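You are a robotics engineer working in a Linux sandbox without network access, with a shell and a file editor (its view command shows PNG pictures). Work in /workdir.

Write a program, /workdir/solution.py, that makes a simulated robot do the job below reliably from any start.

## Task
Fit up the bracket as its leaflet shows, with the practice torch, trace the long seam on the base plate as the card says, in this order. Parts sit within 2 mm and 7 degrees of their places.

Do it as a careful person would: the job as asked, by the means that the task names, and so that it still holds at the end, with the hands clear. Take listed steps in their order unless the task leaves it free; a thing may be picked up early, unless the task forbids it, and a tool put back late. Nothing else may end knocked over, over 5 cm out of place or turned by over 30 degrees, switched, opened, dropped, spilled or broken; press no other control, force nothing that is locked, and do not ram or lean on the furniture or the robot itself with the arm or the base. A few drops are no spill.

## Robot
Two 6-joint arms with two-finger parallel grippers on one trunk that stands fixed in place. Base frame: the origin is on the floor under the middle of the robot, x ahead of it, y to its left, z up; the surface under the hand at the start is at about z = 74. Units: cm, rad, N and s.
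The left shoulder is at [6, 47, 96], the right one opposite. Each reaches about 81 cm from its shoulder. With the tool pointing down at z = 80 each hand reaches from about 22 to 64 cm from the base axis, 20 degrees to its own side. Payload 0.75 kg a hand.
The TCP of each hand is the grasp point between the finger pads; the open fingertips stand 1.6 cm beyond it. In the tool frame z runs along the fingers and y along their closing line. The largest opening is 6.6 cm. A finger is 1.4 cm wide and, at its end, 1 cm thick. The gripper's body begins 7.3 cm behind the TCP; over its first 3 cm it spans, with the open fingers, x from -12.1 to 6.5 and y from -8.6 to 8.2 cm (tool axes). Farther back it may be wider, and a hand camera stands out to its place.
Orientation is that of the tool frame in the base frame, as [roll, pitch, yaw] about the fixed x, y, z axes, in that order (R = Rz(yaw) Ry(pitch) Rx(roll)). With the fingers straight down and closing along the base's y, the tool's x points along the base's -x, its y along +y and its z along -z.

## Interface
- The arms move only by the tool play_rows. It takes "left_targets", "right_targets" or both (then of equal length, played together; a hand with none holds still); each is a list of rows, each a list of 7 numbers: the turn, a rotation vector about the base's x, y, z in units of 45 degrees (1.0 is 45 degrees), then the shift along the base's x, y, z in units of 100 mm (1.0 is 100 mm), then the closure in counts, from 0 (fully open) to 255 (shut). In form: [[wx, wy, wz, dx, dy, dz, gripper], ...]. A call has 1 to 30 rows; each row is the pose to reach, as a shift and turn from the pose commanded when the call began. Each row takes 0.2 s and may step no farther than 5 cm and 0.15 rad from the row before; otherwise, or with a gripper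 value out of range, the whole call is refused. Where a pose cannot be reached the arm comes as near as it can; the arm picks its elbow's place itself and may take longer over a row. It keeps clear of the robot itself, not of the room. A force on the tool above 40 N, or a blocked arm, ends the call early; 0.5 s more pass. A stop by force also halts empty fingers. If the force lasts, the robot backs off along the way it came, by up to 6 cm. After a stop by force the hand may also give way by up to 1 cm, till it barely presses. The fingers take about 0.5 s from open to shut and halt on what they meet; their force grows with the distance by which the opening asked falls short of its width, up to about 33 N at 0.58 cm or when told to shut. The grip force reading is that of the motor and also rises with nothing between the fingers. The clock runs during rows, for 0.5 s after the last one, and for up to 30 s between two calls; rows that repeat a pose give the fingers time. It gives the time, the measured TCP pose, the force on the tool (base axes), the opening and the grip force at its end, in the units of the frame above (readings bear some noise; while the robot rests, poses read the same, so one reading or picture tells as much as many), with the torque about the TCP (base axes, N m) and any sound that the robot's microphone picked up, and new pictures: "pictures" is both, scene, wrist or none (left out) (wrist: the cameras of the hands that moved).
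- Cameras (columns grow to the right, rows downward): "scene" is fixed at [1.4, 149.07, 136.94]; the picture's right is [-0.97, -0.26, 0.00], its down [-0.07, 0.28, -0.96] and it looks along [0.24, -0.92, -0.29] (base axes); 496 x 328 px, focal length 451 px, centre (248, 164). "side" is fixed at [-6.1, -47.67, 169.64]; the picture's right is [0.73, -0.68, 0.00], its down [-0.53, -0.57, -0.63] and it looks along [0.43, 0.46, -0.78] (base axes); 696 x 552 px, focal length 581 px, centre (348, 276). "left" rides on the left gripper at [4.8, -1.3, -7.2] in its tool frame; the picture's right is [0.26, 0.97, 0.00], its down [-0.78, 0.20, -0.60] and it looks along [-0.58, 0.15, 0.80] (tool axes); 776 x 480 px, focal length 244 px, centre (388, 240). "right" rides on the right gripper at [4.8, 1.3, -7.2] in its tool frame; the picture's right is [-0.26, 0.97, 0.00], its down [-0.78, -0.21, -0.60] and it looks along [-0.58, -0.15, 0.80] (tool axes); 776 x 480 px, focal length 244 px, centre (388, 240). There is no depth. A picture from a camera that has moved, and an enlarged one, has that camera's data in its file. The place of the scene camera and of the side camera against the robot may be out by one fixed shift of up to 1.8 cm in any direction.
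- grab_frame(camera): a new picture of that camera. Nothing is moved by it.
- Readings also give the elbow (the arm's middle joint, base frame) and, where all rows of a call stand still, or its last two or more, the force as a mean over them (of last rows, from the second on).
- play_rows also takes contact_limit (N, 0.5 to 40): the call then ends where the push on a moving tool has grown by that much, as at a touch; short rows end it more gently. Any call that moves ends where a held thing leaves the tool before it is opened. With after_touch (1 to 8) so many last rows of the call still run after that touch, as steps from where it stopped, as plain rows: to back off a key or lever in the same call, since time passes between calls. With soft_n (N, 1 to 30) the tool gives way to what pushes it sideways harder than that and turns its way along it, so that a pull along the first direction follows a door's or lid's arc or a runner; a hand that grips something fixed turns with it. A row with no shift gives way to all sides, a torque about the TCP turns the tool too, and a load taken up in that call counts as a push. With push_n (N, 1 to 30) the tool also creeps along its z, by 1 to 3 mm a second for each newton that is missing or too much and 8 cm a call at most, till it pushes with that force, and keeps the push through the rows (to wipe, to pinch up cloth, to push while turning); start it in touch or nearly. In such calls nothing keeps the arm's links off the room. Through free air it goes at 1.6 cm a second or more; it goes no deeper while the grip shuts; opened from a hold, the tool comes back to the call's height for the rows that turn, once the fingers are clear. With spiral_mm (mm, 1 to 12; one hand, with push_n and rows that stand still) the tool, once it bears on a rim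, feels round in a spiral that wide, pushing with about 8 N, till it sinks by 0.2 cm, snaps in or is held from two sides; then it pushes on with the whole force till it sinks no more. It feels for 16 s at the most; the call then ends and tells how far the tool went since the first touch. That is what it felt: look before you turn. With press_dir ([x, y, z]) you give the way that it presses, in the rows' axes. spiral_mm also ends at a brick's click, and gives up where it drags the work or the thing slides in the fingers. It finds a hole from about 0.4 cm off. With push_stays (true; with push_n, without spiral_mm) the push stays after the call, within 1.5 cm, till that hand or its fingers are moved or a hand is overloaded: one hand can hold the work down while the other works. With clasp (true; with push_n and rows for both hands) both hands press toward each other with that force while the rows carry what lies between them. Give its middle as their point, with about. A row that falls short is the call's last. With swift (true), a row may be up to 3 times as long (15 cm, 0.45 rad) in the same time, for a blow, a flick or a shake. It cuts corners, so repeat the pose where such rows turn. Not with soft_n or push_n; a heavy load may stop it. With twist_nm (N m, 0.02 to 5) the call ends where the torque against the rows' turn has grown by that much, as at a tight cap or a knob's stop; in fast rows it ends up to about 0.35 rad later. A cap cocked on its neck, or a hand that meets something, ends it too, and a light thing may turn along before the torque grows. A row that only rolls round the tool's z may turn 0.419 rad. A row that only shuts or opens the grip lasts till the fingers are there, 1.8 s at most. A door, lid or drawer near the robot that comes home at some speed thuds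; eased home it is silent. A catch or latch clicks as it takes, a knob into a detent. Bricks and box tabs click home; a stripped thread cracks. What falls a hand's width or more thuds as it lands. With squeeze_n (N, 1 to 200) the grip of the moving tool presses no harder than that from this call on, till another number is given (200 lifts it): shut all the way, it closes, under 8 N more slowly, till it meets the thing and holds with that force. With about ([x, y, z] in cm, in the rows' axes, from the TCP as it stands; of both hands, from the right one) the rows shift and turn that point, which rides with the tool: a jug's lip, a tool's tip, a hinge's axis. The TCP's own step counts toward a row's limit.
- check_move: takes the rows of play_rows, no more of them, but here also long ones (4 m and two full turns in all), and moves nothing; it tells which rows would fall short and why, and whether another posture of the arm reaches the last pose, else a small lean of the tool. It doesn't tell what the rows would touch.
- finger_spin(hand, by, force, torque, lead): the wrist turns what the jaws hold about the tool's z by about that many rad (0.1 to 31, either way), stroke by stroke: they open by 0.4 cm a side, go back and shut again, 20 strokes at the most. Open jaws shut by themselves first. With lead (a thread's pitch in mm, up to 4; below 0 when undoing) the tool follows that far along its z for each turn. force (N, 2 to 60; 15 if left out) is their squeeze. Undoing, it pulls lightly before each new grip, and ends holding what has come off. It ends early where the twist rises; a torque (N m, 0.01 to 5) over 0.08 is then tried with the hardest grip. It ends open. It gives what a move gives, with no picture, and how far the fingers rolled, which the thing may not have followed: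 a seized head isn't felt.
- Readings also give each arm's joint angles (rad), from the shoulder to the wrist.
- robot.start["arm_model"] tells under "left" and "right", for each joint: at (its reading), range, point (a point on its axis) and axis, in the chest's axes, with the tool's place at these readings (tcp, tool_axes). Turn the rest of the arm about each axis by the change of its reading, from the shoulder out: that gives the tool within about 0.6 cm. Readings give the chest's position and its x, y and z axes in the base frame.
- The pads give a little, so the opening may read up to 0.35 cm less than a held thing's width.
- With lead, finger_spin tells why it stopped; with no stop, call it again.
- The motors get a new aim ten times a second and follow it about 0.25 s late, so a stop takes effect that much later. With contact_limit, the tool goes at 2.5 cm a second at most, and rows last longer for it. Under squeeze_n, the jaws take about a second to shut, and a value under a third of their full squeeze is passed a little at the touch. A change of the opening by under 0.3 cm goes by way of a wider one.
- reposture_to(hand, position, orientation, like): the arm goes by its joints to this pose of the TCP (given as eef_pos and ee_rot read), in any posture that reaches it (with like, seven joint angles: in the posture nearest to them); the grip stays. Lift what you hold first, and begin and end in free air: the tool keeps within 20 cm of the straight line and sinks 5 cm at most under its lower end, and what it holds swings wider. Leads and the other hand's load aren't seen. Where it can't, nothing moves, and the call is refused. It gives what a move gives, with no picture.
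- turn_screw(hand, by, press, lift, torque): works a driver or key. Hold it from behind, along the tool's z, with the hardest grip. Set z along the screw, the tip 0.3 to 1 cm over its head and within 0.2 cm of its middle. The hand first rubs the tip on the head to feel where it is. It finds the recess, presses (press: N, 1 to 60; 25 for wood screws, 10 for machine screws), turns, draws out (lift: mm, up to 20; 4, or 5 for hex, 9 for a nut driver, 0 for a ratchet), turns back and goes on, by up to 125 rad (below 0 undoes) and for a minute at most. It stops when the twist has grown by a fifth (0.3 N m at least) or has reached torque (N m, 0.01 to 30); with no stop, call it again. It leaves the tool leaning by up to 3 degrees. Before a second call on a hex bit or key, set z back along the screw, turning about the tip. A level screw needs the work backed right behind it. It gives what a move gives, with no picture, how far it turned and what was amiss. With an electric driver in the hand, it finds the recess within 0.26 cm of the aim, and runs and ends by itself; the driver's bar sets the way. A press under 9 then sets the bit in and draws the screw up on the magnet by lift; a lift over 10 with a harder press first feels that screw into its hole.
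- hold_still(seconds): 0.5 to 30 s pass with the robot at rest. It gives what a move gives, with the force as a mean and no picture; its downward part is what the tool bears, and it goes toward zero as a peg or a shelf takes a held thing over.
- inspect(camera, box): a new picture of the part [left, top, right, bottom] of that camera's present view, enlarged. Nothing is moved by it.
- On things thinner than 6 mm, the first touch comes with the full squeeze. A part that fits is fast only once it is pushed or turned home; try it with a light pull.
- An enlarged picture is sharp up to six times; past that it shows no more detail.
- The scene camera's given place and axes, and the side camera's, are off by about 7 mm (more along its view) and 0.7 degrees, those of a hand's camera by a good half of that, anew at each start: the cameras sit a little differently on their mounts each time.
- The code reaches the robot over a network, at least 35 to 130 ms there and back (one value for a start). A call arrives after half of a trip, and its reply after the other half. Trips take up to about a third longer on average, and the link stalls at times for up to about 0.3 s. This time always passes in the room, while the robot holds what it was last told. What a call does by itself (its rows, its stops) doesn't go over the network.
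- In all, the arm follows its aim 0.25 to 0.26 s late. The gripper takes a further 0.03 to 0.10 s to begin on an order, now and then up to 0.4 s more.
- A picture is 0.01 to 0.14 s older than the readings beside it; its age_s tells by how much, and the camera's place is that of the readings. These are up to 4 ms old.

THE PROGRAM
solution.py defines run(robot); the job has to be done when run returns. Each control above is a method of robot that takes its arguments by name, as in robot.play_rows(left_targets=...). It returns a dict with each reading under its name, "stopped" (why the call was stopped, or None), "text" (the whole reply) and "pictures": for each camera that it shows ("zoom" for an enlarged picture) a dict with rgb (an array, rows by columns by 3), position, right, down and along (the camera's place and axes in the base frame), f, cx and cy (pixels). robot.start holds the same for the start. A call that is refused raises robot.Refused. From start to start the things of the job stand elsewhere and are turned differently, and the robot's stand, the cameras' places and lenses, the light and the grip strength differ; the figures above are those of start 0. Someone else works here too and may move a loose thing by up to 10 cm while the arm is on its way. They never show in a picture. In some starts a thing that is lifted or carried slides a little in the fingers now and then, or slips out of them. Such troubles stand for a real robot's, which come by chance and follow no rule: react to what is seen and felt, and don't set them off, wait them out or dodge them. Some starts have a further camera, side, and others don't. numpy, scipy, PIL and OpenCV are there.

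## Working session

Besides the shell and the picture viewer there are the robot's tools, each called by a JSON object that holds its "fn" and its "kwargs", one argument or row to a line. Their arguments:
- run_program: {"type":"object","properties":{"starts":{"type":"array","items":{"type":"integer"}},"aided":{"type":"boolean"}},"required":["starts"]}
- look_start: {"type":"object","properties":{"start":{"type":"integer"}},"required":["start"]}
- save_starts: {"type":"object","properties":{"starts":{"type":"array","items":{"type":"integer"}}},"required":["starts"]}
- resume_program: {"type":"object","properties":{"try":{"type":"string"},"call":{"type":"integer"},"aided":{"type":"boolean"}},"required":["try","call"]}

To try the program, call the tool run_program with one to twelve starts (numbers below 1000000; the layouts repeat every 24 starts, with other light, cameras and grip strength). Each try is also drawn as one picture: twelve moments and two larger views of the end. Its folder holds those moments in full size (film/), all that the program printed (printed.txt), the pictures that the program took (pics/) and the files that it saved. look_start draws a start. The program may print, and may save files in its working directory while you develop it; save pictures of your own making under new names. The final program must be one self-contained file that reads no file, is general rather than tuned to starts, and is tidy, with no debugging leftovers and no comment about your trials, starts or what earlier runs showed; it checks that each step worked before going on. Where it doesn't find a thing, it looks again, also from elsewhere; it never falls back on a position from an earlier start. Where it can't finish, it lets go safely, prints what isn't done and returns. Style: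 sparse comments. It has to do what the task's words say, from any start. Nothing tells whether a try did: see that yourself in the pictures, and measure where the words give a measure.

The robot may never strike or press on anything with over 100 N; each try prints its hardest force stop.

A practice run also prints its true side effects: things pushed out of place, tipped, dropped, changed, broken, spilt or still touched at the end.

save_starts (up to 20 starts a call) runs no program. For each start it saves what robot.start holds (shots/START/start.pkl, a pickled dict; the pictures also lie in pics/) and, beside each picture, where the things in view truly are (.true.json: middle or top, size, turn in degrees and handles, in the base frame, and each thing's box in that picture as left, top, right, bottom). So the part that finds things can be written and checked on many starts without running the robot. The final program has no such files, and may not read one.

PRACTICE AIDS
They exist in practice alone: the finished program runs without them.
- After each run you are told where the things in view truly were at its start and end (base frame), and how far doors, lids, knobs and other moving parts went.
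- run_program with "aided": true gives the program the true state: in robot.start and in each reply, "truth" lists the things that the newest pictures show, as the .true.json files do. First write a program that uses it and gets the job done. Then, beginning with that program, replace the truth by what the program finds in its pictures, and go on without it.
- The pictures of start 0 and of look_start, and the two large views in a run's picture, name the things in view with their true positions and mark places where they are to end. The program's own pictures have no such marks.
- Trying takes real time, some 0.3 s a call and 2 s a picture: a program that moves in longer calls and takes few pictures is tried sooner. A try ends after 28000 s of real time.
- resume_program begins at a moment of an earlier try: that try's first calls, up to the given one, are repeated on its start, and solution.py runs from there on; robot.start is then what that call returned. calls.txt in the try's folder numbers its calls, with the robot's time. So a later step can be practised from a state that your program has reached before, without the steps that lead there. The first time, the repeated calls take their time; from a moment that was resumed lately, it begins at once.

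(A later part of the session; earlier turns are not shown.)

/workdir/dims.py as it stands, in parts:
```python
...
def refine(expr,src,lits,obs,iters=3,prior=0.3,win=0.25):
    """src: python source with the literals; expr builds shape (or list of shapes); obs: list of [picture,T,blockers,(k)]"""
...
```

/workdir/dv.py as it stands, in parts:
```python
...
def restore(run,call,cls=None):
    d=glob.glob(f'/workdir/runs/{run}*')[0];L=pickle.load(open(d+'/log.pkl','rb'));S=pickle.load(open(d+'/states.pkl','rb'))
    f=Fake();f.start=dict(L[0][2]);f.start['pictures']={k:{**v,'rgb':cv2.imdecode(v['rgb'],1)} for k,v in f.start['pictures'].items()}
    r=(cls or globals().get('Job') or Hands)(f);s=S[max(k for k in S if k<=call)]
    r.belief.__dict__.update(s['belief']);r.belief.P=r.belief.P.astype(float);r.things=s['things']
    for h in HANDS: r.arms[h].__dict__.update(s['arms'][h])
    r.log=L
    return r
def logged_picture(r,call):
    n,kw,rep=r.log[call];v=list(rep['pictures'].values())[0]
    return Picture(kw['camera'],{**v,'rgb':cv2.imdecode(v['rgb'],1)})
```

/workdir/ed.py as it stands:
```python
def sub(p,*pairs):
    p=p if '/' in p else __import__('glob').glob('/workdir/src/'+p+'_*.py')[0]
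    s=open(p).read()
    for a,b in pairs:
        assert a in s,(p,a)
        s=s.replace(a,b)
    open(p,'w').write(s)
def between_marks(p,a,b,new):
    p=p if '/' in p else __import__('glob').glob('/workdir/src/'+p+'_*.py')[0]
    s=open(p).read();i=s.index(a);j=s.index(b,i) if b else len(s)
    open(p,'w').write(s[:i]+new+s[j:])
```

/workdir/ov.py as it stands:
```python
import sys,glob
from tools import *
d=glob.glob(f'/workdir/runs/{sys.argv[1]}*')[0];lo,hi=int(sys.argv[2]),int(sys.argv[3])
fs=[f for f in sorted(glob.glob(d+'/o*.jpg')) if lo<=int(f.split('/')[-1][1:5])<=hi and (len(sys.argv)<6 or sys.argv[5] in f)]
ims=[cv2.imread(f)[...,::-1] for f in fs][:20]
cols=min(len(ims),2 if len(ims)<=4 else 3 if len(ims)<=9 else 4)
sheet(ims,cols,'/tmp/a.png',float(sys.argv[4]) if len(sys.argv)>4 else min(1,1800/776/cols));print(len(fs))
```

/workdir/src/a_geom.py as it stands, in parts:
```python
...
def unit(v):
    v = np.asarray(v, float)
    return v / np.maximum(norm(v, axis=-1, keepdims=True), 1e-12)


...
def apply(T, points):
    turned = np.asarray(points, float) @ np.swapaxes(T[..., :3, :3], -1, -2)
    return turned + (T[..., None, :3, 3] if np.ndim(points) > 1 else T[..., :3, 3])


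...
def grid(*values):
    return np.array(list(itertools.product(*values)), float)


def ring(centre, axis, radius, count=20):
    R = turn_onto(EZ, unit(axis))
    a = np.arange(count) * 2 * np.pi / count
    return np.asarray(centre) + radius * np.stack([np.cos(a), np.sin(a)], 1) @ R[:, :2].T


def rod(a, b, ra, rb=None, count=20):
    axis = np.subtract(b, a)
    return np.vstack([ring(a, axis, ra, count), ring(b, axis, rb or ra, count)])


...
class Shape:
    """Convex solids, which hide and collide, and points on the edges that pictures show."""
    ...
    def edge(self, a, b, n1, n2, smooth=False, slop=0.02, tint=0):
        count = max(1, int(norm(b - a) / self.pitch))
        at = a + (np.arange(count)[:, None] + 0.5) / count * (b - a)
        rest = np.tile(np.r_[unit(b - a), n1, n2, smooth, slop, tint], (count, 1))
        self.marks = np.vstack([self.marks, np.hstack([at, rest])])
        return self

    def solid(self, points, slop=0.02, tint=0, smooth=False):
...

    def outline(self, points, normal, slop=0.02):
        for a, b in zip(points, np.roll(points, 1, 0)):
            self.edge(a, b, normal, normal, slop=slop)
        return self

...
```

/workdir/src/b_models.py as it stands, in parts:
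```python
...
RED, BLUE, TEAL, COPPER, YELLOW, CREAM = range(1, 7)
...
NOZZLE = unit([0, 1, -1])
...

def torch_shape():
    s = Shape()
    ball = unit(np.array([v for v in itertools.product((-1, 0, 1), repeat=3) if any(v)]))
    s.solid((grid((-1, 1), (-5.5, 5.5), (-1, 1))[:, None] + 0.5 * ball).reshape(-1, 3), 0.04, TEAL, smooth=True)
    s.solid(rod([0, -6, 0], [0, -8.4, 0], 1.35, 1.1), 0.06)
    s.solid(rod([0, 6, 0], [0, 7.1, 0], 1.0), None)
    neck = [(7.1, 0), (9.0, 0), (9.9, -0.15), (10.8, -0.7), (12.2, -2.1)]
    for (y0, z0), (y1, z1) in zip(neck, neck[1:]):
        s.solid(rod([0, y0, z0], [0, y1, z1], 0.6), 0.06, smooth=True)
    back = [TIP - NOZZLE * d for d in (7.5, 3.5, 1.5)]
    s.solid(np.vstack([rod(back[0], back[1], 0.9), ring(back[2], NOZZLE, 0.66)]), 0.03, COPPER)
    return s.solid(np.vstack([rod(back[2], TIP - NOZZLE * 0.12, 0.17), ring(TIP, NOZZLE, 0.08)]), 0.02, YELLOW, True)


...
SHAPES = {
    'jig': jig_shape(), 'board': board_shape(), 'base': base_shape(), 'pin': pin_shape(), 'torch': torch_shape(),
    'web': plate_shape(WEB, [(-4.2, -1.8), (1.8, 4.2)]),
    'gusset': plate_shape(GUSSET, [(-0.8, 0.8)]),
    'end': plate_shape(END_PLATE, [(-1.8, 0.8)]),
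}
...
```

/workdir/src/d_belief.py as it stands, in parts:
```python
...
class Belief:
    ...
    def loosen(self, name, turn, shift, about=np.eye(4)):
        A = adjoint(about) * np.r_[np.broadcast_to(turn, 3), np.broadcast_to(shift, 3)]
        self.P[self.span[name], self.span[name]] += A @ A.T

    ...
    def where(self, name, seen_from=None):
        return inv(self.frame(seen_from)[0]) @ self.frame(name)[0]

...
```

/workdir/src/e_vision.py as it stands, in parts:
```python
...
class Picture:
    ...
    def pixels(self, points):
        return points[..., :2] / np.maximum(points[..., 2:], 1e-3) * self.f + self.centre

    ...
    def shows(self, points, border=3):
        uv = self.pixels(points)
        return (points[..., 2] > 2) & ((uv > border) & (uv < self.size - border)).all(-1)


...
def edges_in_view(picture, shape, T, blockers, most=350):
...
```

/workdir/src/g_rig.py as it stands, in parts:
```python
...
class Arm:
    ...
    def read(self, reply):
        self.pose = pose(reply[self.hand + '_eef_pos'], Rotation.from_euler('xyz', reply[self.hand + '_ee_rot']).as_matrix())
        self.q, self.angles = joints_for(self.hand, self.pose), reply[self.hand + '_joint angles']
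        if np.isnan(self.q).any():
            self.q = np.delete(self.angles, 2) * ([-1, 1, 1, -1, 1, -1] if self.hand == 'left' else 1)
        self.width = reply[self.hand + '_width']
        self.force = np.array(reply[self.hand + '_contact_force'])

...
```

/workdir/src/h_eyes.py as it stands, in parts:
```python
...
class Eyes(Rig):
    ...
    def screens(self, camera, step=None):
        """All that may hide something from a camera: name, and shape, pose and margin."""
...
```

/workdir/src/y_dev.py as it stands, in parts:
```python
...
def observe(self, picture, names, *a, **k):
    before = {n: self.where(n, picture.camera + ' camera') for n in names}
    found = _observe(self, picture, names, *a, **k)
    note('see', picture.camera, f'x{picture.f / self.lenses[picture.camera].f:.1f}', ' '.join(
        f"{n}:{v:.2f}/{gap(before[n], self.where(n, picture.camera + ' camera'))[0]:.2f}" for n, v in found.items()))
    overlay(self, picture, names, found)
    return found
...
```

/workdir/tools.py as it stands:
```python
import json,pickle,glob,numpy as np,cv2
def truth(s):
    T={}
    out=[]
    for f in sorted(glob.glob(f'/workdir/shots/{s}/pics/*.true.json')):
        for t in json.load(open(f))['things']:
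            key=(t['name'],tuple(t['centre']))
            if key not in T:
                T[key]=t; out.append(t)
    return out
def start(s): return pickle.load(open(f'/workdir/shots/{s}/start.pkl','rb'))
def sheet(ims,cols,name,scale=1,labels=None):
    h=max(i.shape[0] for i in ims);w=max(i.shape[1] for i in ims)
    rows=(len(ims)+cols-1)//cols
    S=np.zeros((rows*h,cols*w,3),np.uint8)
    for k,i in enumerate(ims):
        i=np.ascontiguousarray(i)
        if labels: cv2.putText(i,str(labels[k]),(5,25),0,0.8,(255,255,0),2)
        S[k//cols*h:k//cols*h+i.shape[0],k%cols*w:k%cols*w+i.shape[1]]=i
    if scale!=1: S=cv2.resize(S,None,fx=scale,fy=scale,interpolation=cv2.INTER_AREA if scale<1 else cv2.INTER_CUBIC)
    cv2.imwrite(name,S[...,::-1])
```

```bash
cd /workdir; ls runs | tail -2; cat runs/022*/trace.txt | cut -c1-170 | head -150
```

```text
021_start22
022_start22
[328] plan torch 0.8 pick right w3.0 c0.8 z[ 0.    0.26 -0.97] p[ 0.    2.01 -0.03] (3.3s)
[329] grip right 4.6 -> 4.59 F[-0.8 -0.5  0.5] 
[331] travel left [ 33.78  39.67 110.61] tilt 21 q[-0.25 -0.45  1.9   0.    1.35  0.  ] 
[333] travel right [ 38.62 -17.87  81.16] tilt 28 q[ 0.8   0.8   1.24 -0.15  1.55 -0.24] 
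[334] see right x1.0 jig:0.79/0.05 board:0.74/0.06 base:0.88/0.05 web:0.76/0.05 end:0.51/0.07 pin 0:0.72/0.06 pin 1:0.71/0.04 torch:0.72/0.03
[335] slide right miss [-0.    0.   -0.03] F[-0.3 -0.9  0. ]  
[336] see right x1.0 jig:0.78/0.01 board:0.75/0.01 base:0.86/0.01 web:0.78/0.01 end:0.51/0.01 pin 0:0.73/0.01 pin 1:0.75/0.01 torch:0.72/0.02
[336] settle right left 0.017 
[337] slide right miss [-0.05  0.05 -0.  ] F[-0.3  0.8 -0.7]  
[337] settle right left 0.075 
[338] grip right 0.0 -> 2.97 F[0.8 0.8 0.3] 
[339] slide right miss [ 0.01  0.04 -0.03] F[ 2.3  3.3 -3.8]  
[340] see right x1.0 jig:0.79/0.02 board:0.58/0.02 base:0.85/0.02 end:0.43/0.02 pin 1:0.71/0.02 torch:0.67/0.02
[340] plan torch 0.0 finish right w3.0 cinf z[-0.    0.27 -0.96] p[ 0.01  1.98 -0.01] (1.9s)
[342] travel right [ 37.3  -26.08  86.97] tilt 36 q[ 0.87  0.11  2.28 -1.01  0.61 -2.52] 
[344] watch left dist 40 
[345] see right x1.0 jig:0.75/0.13 base:0.84/0.12 web:0.63/0.12 end:0.55/0.10 pin 1:0.83/0.09 torch:0.73/0.01
[346] see left x1.0 jig:0.66/0.06 board:0.97/0.03 base:0.72/0.06 web:0.70/0.06 gusset:0.77/0.06 end:0.53/0.07 pin 0:0.77/0.05 torch:0.56/0.13
[347] see left x5.0 jig:0.80/0.10 base:0.66/0.09 web:0.65/0.09 gusset:0.77/0.07 end:0.43/0.10 pin 0:0.66/0.06 torch:0.55/0.04
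[348] see side x6.0 jig:0.83/0.09 board:0.92/0.08 base:0.93/0.08 web:0.51/0.08 gusset:0.68/0.08 end:0.26/0.09 pin 0:0.86/0.08 torch:0.50/0.08
[348] tip [-3.5  -2.41  3.71]
[349] slide right miss [-0.14 -0.13 -0.16] F[-1.4  0.7 -3.6]  
[350] see left x4.9 jig:0.83/0.05 base:0.77/0.05 web:0.66/0.05 gusset:0.76/0.05 end:0.35/0.06 pin 0:0.70/0.05 torch:0.55/0.07
[351] see side x6.0 jig:0.82/0.06 board:0.88/0.05 base:0.91/0.06 web:0.58/0.06 gusset:0.67/0.06 end:0.20/0.06 pin 0:0.87/0.06 pin 1:0.97/0.06 torch:0.49/0.07
[351] tip [-4.46 -0.41  1.55]
[352] slide right miss [-0.07 -0.06 -0.09] F[-1.3  0.4 -3.8]  
[353] see left x4.8 jig:0.83/0.02 base:0.77/0.02 web:0.64/0.02 gusset:0.79/0.02 end:0.53/0.04 pin 0:0.72/0.01 torch:0.58/0.08
[354] see side x6.0 jig:0.80/0.04 board:0.88/0.04 base:0.89/0.04 web:0.66/0.04 gusset:0.71/0.04 end:0.22/0.04 pin 0:0.85/0.04 pin 1:0.96/0.04 torch:0.49/0.05
[354] tip [-4.82  0.55  0.71]
[360] settle right left 0.242 
[361] slide right miss [-0.05 -0.04 -0.11] F[ 0.7  0.1 -4.9]  
[367] settle right left 0.129 
[368] see left x4.8 jig:0.84/0.09 base:0.80/0.09 web:0.64/0.09 gusset:0.77/0.08 end:0.60/0.10 pin 0:0.73/0.08 torch:0.59/0.09
[369] see side x6.0 jig:0.82/0.03 board:0.88/0.02 base:0.88/0.03 web:0.68/0.03 gusset:0.69/0.03 end:0.23/0.03 pin 0:0.88/0.03 pin 1:0.94/0.03 torch:0.51/0.13
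[369] tip [-5.16  1.13  0.37]
[371] see left x5.2 jig:0.84/0.01 base:0.80/0.01 web:0.67/0.01 gusset:0.79/0.01 end:0.61/0.01 pin 0:0.73/0.01 torch:0.65/0.04
[372] see side x6.0 jig:0.80/0.02 board:0.85/0.02 base:0.91/0.02 web:0.69/0.02 gusset:0.72/0.02 end:0.22/0.02 pin 0:0.88/0.02 pin 1:0.84/0.02 torch:0.55/0.06
[372] tip [-2.23  1.    0.36]
[374] see left x5.5 jig:0.85/0.03 base:0.77/0.02 web:0.64/0.02 gusset:0.77/0.02 end:0.62/0.03 pin 0:0.74/0.02 torch:0.69/0.04
[375] see side x6.0 jig:0.78/0.02 board:0.83/0.01 base:0.89/0.02 web:0.72/0.02 gusset:0.66/0.02 end:0.23/0.02 pin 0:0.89/0.02 pin 1:0.80/0.02 torch:0.57/0.02
[375] tip [0.59 1.05 0.34]
[377] see left x5.9 jig:0.85/0.03 base:0.76/0.03 web:0.64/0.03 gusset:0.79/0.03 end:0.59/0.04 pin 0:0.74/0.02 torch:0.68/0.06
[378] see side x6.0 jig:0.79/0.01 board:0.79/0.01 base:0.88/0.01 web:0.71/0.01 gusset:0.59/0.01 end:0.26/0.01 pin 0:0.86/0.01 pin 1:0.81/0.01 torch:0.60/0.04
[378] tip [3.66 1.03 0.42]
[380] see left x6.0 jig:0.85/0.01 base:0.76/0.01 web:0.64/0.01 gusset:0.78/0.01 end:0.58/0.01 pin 0:0.75/0.01 torch:0.68/0.02
[381] see side x6.0 jig:0.81/0.01 base:0.88/0.01 web:0.70/0.01 gusset:0.58/0.01 end:0.30/0.01 pin 0:0.75/0.01 pin 1:0.83/0.01 torch:0.56/0.04
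[381] tip [6.44 1.1  0.4 ]
[382] slide right miss [0.03 0.16 0.04] F[ 0.3  1.  -3.8]  
[382] misses [0.23 0.35 0.3  0.34 0.27]
[382] plan torch 0.0 finish right w3.0 cinf z[-0.01  0.24 -0.97] p[0.02 1.96 0.05] 
[384] travel right [ 37.69 -19.42  80.82] tilt 27 q[ 0.79  0.74  1.38 -0.16  1.46 -0.24] 
[386] watch left dist 35 
[387] see right x1.0 jig:0.77/0.04 board:0.67/0.03 base:0.86/0.04 end:0.37/0.05 pin 1:0.71/0.05 torch:0.66/0.08
[388] see left x2.0 jig:0.77/0.09 base:0.87/0.09 web:0.88/0.10 gusset:0.68/0.10 pin 0:0.88/0.10 torch:0.58/0.12
[389] slide right miss [ 0.05 -0.09 -0.05] F[ 0.7  1.2 -3.8]  
[389] settle right left 0.101 
[390] STOP stopped in row 3 (right hand): the force on the tool changed by as much as was asked; the commanded pose now lies on the row's line, as far along as t
[390] slide right miss [ 0.03 -0.06  0.51] F[-1.1 -1.2 -3.1]  
[392] grip right 4.6 -> 4.62 F[ 2.   2.3 -2.1] 
[393] slide right miss [ 0.09 -0.09  0.51] F[ 2.2  2.7 -1.5]  
[394] travel left [ 33.83  39.54 110.2 ] tilt 21 q[-0.25 -0.45  1.9   0.    1.35  0.  ] 
[395] travel right [ 34.16 -39.88 110.97] tilt 19 q[ 0.25 -0.45  1.9   0.    1.35  0.  ] 
[395] cpu 23
```

```bash
cd /workdir; python3 ov.py 022 368 381 0.6
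```

```text
10
```

View /tmp/a.png

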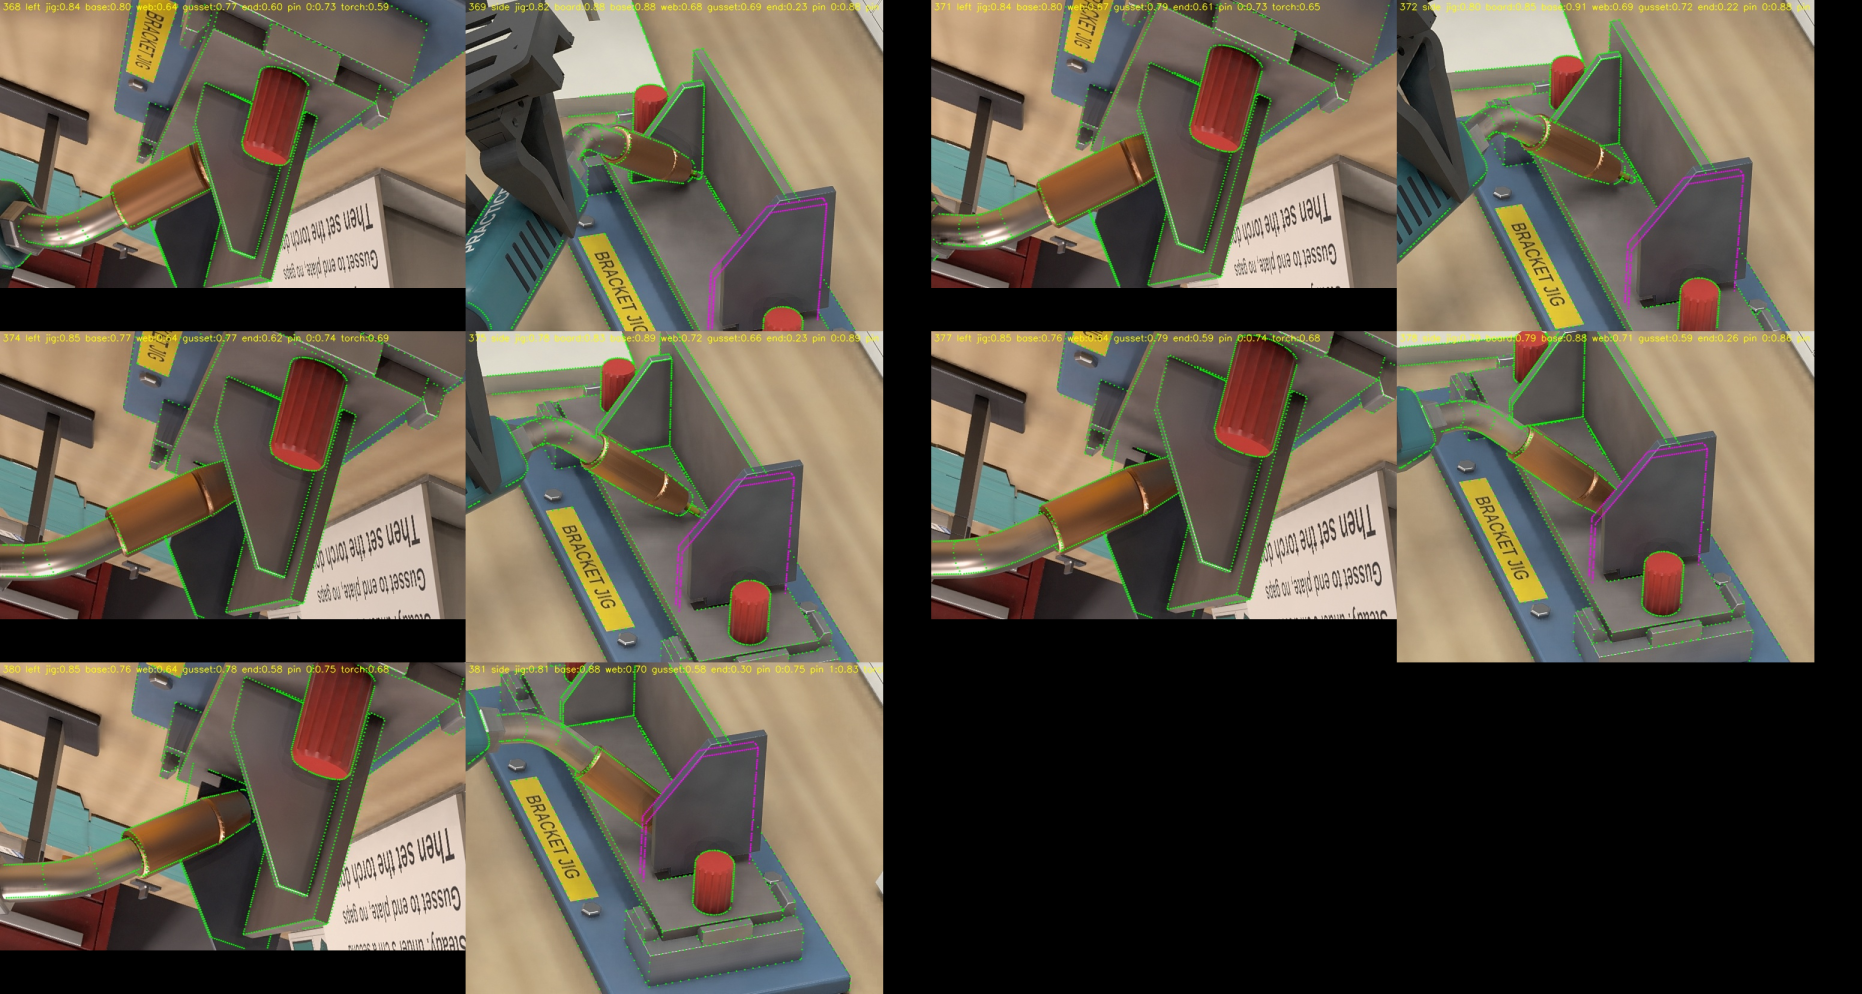

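```bash
cd /workdir; cat > /tmp/z.py <<'E'
from dv import *
ims=[]
for run,call,box in (('022',375,(60,150,460,400)),('022',372,(100,130,500,380)),('022',351,(60,130,460,380)),('022',347,(150,130,550,380)),('022',380,(100,150,500,400)),('022',388,(0,0,776,480))):
    r=restore(run,call+1);p=logged_picture(r,call);r=restore(run,call);r.observe(p,r.things)
    x0,y0,x1,y1=box;s=900/(x1-x0)
    im=cv2.resize(p.rgb[y0:y1,x0:x1],None,fx=s,fy=s,interpolation=cv2.INTER_CUBIC);im=(255*(im/255)**0.75).astype('u1')
    T=r.where('torch',p.camera+' camera');m=edges_in_view(p,SHAPES['torch'],T,[],150)
    for u in (p.pixels(apply(T,m[:,:3]))-[x0,y0]+.5)*s-.5: cv2.circle(im,tuple(int(round(a*16)) for a in u),18,(0,255,0),-1,cv2.LINE_AA,4)
    ims.append(im)
sheet(ims,2,'/tmp/a.png')
E
cp /tmp/z.py z.py; python3 z.py
```

```text
(no output)
```

View /tmp/a.png

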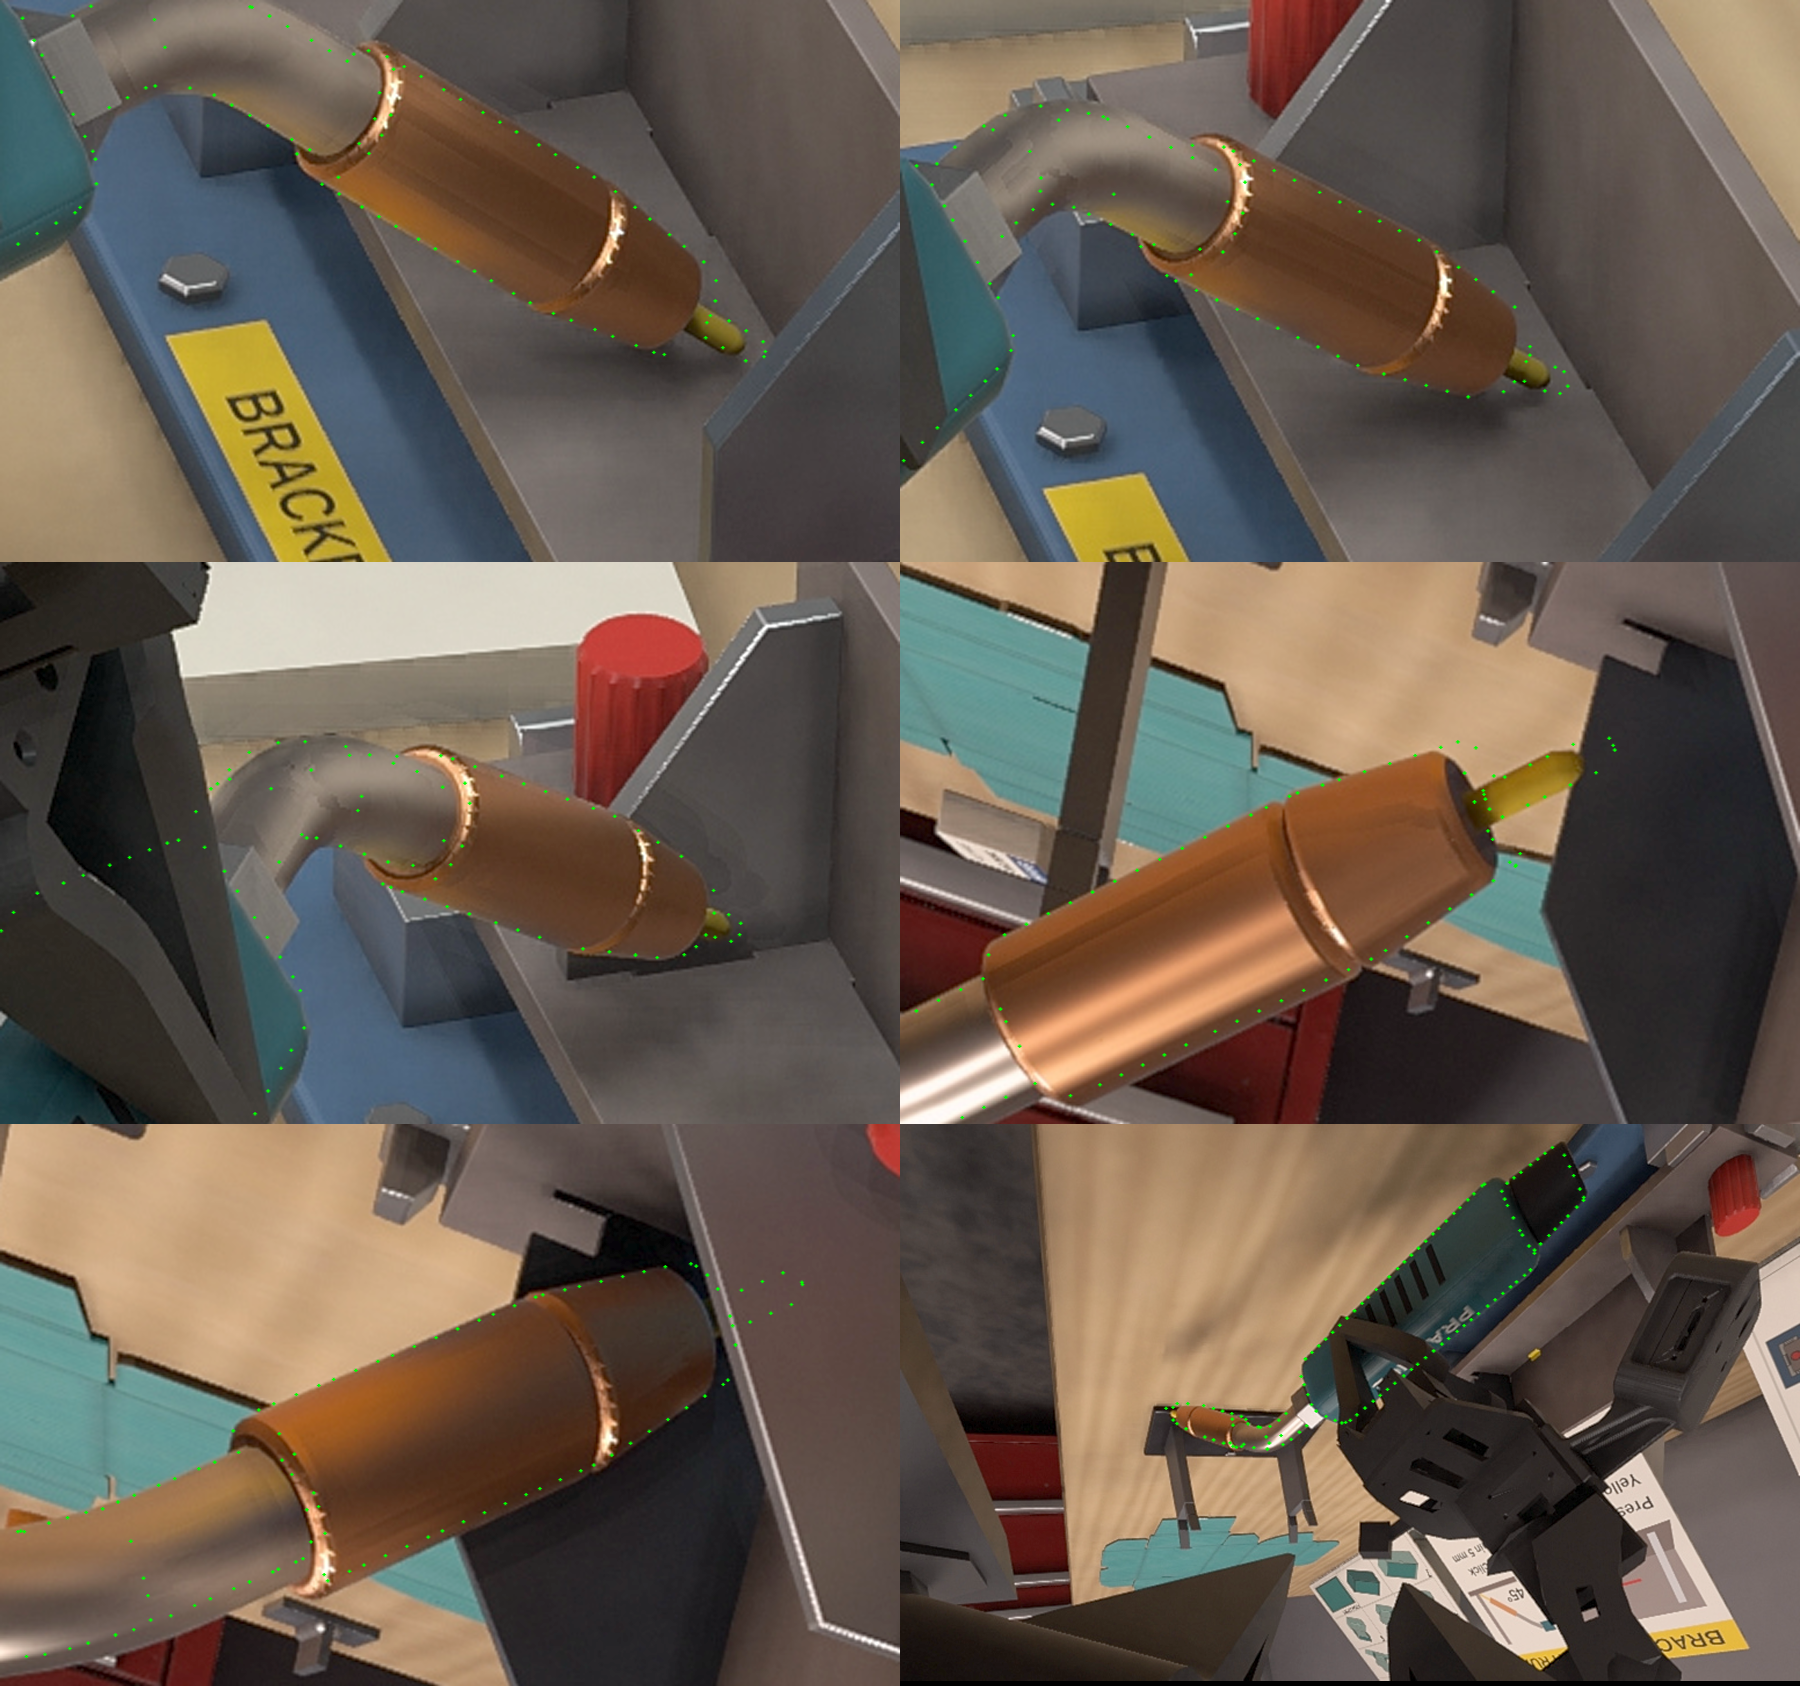

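```bash
cd /workdir; cat > tor.py <<'E'
from dims import *
src='''
TIP = np.array([0, 17.25, -7.15])
def torch_shape():
    s = Shape()
    ball = unit(np.array([v for v in itertools.product((-1, 0, 1), repeat=3) if any(v)]))
    s.solid((grid((-1.001, 1.001), (-5.501, 5.502), (-1.002, 1.002))[:, None] + 0.501 * ball).reshape(-1, 3), 0.04, TEAL, smooth=True)
    s.tube([[0, -6, 0], [0, -8.4, 0]], [1.35, 1.101], 0.06)
    s.solid(rod([0, 6, 0], [0, 7.1, 0], 1.0), None)
    back = [TIP - NOZZLE * d for d in (7.2, 3.2, 1.4, 0.15)]
    s.tube([[0, 7.1, 0], [0, 8.7, 0], [0, 9.8, -0.2], [0, 10.8, -0.8], back[0]], [0.61] * 5, 0.04)
    s.solid(np.vstack([rod(back[0], back[1], 0.9), ring(back[2], NOZZLE, 0.66)]), 0.03, COPPER)
    s.tube(back[1:2] + [back[1] - 0.05 * NOZZLE], [0.9, 0.9], 0.03)
    return s.solid(np.vstack([rod(back[2], back[3], 0.17, count=12), ring(TIP, NOZZLE, 0.08, 12)]), 0.02, YELLOW, True)
'''.replace("    s.tube(back[1:2] + [back[1] - 0.05 * NOZZLE], [0.9, 0.9], 0.03)\n","")
obs=[]
for run,calls in (('021',[15,17,19]),('022',[334,336,340,345,346,347,348,350,351,353,354,368,369,371,372,374,375,377,378,380,381,387,388])):
  for c in calls:
    r=restore(run,c)
    try: p=logged_picture(r,c)
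    except Exception: continue
    r.observe(p,r.things);obs.append([p,r.where('torch',p.camera+' camera'),[b for n,b in r.screens(p.camera) if n!='torch']])
pickle.dump(obs,open('/tmp/tor.pkl','wb')) if 0 else None
lits=['17.25','7.15','1.001','5.501','5.502','1.002','0.501','8.4','1.35','1.101','7.2','3.2','1.4','0.2','0.8','0.61','0.9','0.66','0.17']
S=refine('torch_shape()',src,lits,obs,5,0.3,0.2)
ims=[]
for k,box in ((19,(60,150,460,400)),(8,(150,130,550,380)),(22,(100,150,500,400)),(25,(100,0,700,375)),(3,(100,0,700,375)),(7,(100,50,700,425))):
    p,T,_=obs[k];x0,y0,x1,y1=box;s=900/(x1-x0)
    im=cv2.resize(p.rgb[y0:y1,x0:x1],None,fx=s,fy=s,interpolation=cv2.INTER_CUBIC);im=(255*(im/255)**0.75).astype('u1')
    m=edges_in_view(p,S,T,[],200)
    for u in (p.pixels(apply(T,m[:,:3]))-[x0,y0]+.5)*s-.5: cv2.circle(im,tuple(int(round(a*16)) for a in u),18,(0,255,0),-1,cv2.LINE_AA,4)
    ims.append(im)
sheet(ims,2,'/tmp/a.png')
p=obs[-1][0];cv2.imwrite('/tmp/b.png',cv2.resize(p.rgb[100:300,450:750,::-1],None,fx=4,fy=4,interpolation=cv2.INTER_CUBIC))
E
python3 - <<'E'
from ed import *
sub('a',("    def outline(self, points","""    def tube(self, path, radii, slop, count=20):
        \"\"\"A bent rod, of which only the silhouette shows.\"\"\"
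        for a, b, ra, rb in zip(np.array(path), np.array(path[1:]), radii, radii[1:]):
            starts, ends = np.split(rod(a, b, ra, rb, count), 2)
            sides = unit(starts + np.roll(starts, 1, 0) - 2 * a)
            for k in range(count):
                self.edge(starts[k], ends[k], sides[k], sides[(k + 1) % count], True, slop)
            self.solid(rod(a, b, ra - 0.02, rb - 0.02, 8), None)
        return self

    def outline(self, points"""))
E
python3 tor.py
```

```text
torch_shape() share 0.68 17.25->17.321(0.41); 7.15->6.918(0.24); 1.001->0.692(0.17); 5.501->5.529(0.63); 5.502->5.302(0.38); 1.002->0.927(0.14); 0.501->0.786(0.20); 8.4->8.399(2.97); 1.35->1.432(0.29); 1.101->1.093(0.47); 7.2->7.142(0.29); 3.2->3.094(0.53); 1.4->1.404(0.26); 0.2->0.118(0.17); 0.8->0.643(0.31); 0.61->0.639(0.03); 0.9->0.951(0.02); 0.66->0.688(0.09); 0.17->0.194(0.08)
```

View /tmp/a.png

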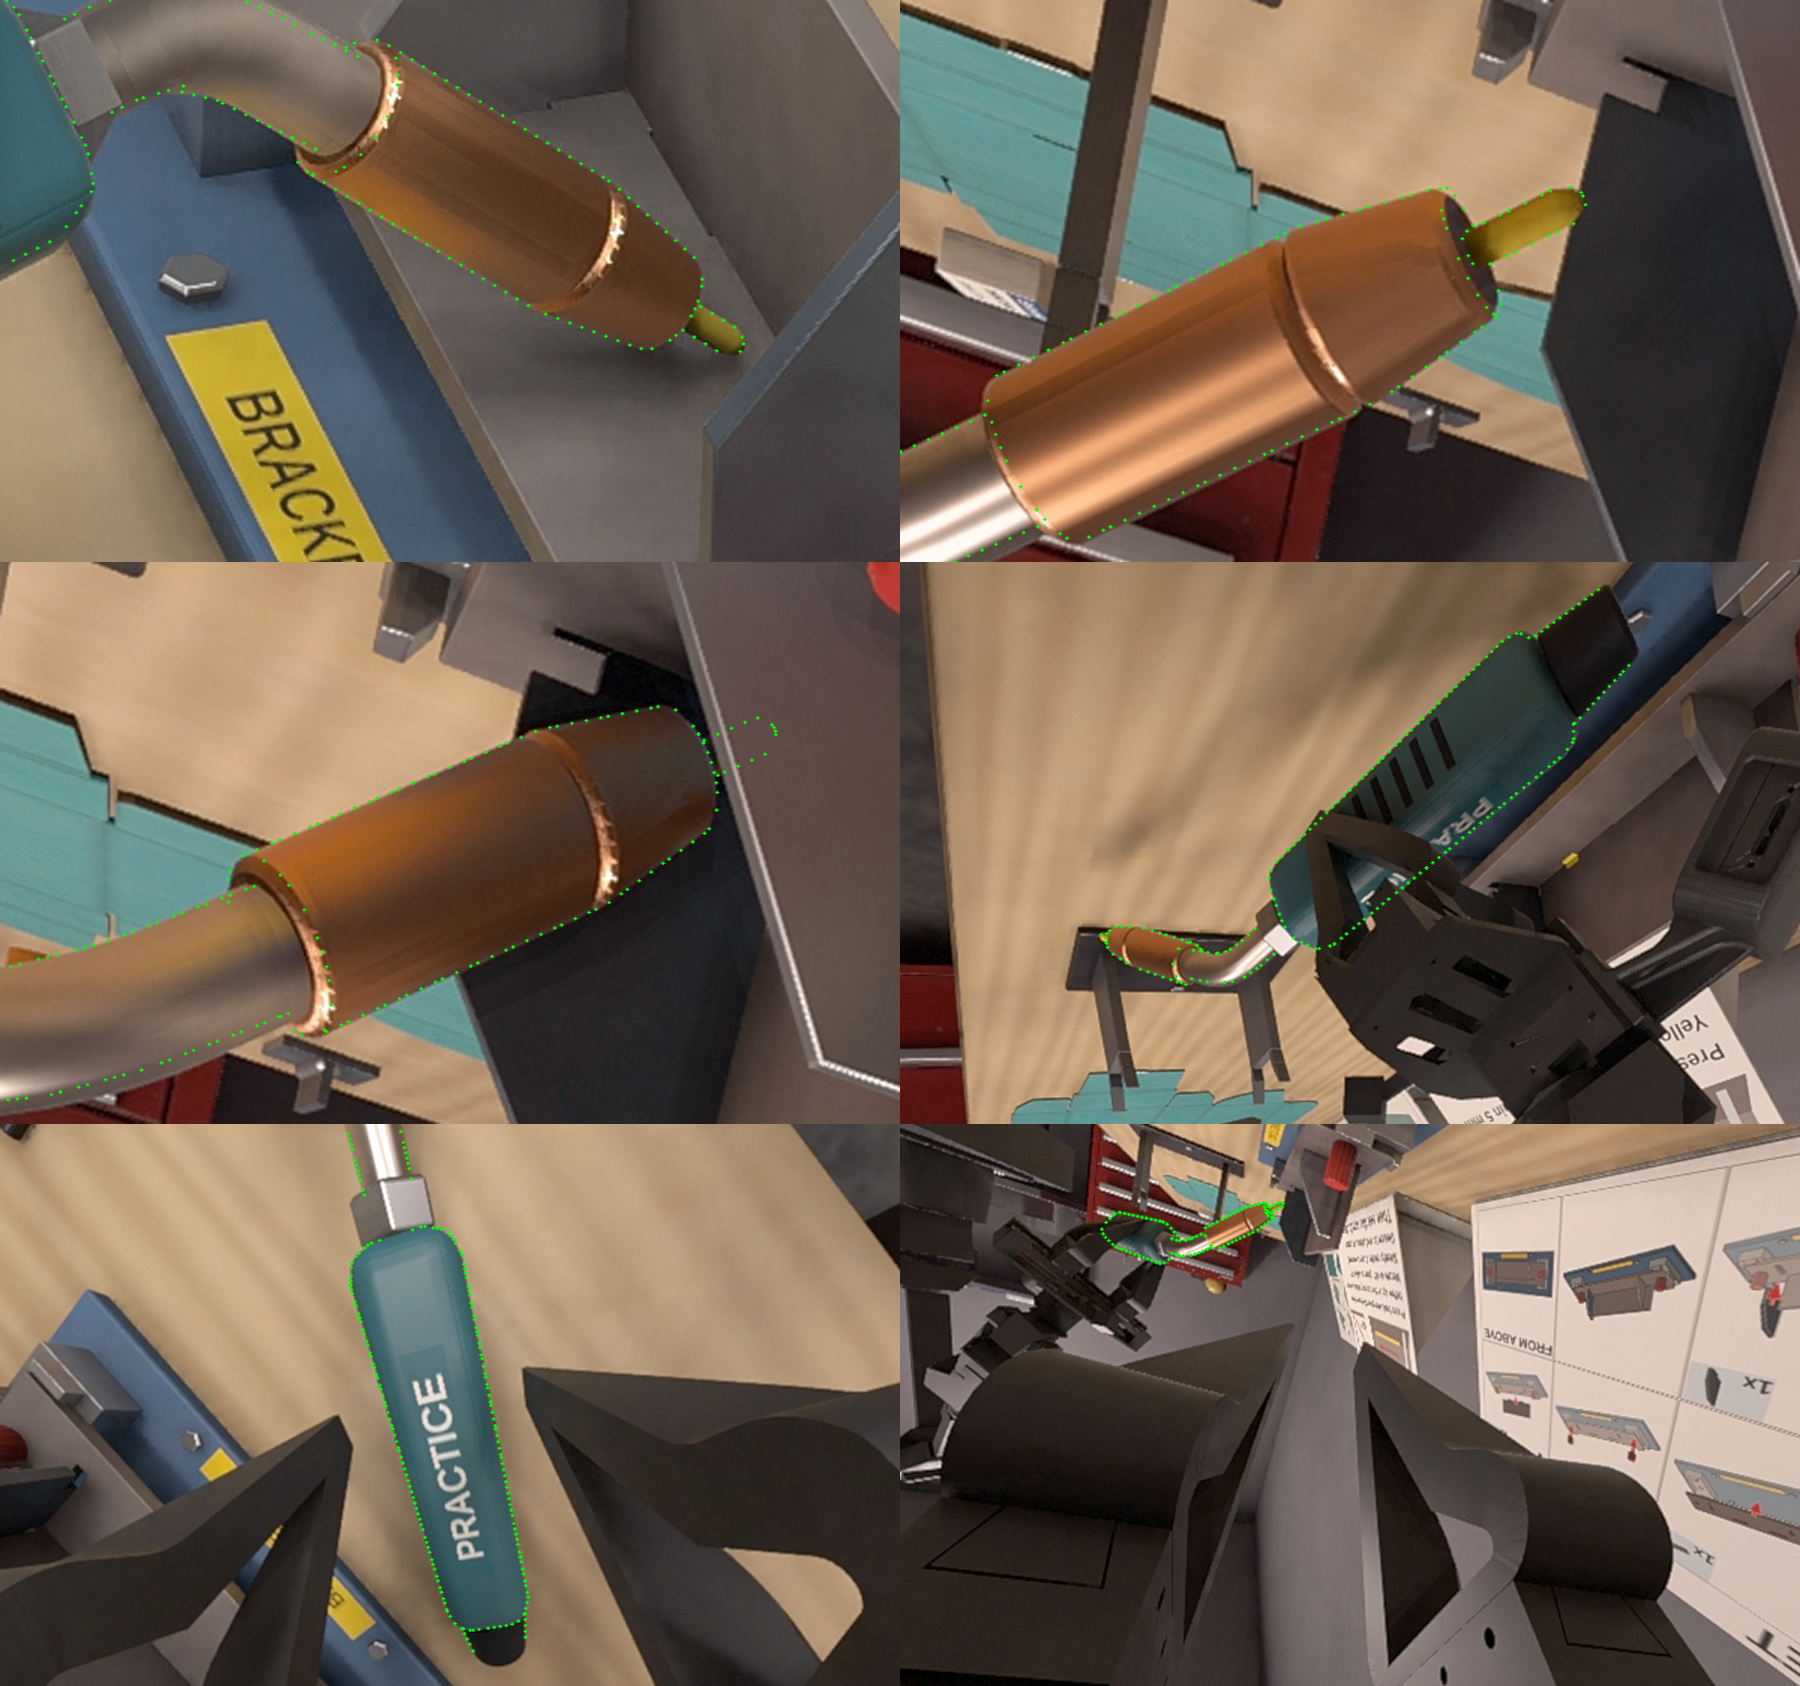

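View /tmp/b.png

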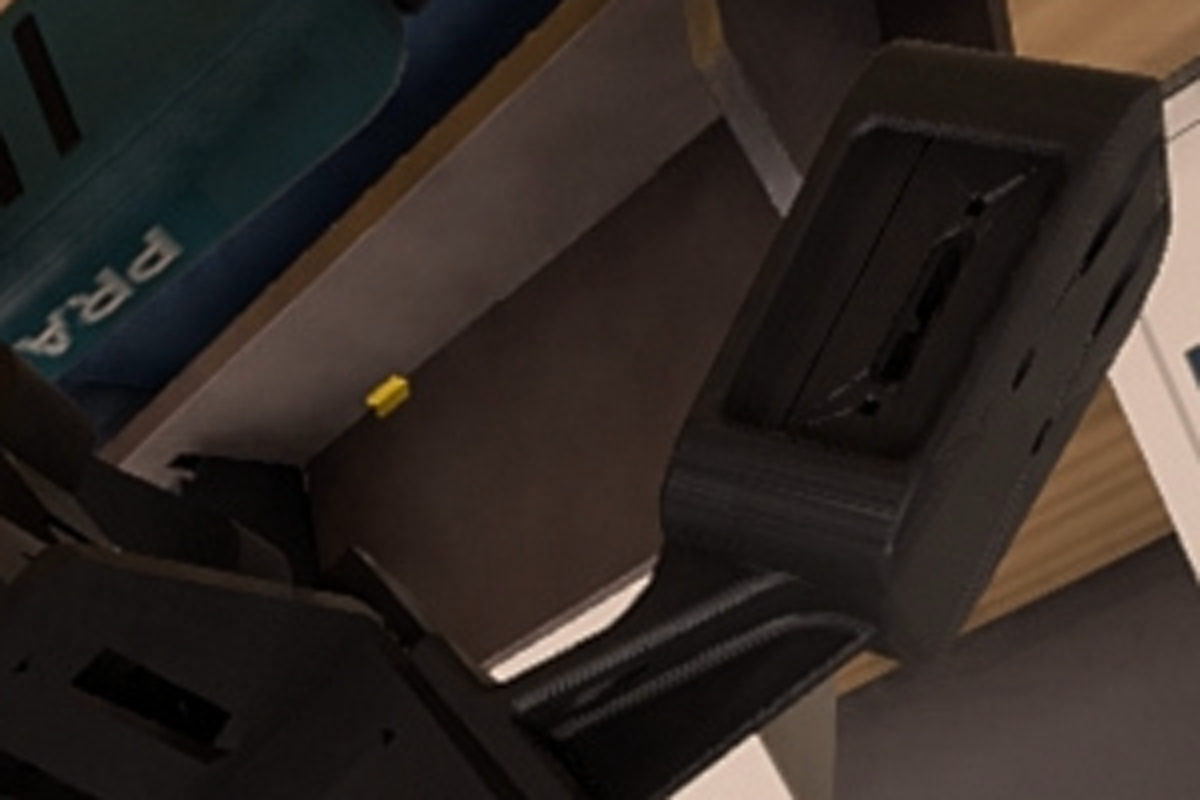

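```bash
cd /workdir; python3 - <<'E'
import re
s=open('tor.py').read()
a=s.index("src='''");b=s.index("obs=[]")
s=s[:a]+'''src=\'\'\'
TIP = np.array([0, 17.32, -6.92])
NOZZLE = unit([0, 1, -1.003])
def torch_shape():
    s = Shape()
    ball = unit(np.array([v for v in itertools.product((-1, 0, 1), repeat=3) if any(v)]))
    s.solid((grid((-0.69, 0.69), (-5.5, 5.3), (-0.93, 0.93))[:, None] + 0.79 * ball).reshape(-1, 3), 0.04, TEAL, smooth=True)
    s.solid(rod([0, -6.2, 0], [0, -8.4, 0], 1.43, 1.1), 0.06, smooth=True)
    s.solid(rod([0, 6, 0], [0, 7.1, 0], 1.0), None)
    back = [TIP - NOZZLE * d for d in (7.14, 3.1, 1.4, 0.15)]
    s.tube([[0, 7.1, 0], [0, 8.9, 0], [0, 10.0, -0.16], [0, 11.0, -0.71], back[0]], [0.64] * 5, 0.04)
    s.solid(np.vstack([rod(back[0], back[1], 0.95), ring(back[2], NOZZLE, 0.688)]), 0.03, COPPER)
    return s.solid(np.vstack([rod(back[2], back[3], 0.195, count=12), ring(TIP, NOZZLE, 0.08, 12)]), 0.02, YELLOW, True)
\'\'\'
exec(src);SHAPES['torch']=torch_shape()
'''+s[b:]
s=re.sub(r"lits=\[.*\]","lits=['17.32','6.92','1.003','0.69','5.5','5.3','0.93','0.79','8.4','1.43','1.1','7.14','3.1','1.4','0.16','0.71','0.64','0.95','0.688','0.195']",s)
s=s.replace("r.observe(p,r.things);","r.belief.loosen('torch',0.01,0.15);r.observe(p,r.things);")
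open('tor.py','w').write(s)
E
python3 tor.py
```

```text
torch_shape() share 0.70 17.32->17.345(0.36); 6.92->6.958(0.23); 1.003->1.018(0.03); 0.69->0.667(0.15); 5.5->5.514(0.37); 5.3->5.369(0.26); 0.93->0.964(0.13); 0.79->0.826(0.18); 8.4->8.501(0.33); 1.43->1.412(0.21); 1.1->1.095(0.15); 7.14->7.185(0.28); 3.1->3.090(0.52); 1.4->1.380(0.25); 0.16->0.115(0.15); 0.71->0.594(0.25); 0.64->0.685(0.03); 0.95->0.954(0.02); 0.688->0.684(0.08); 0.195->0.196(0.08)
```

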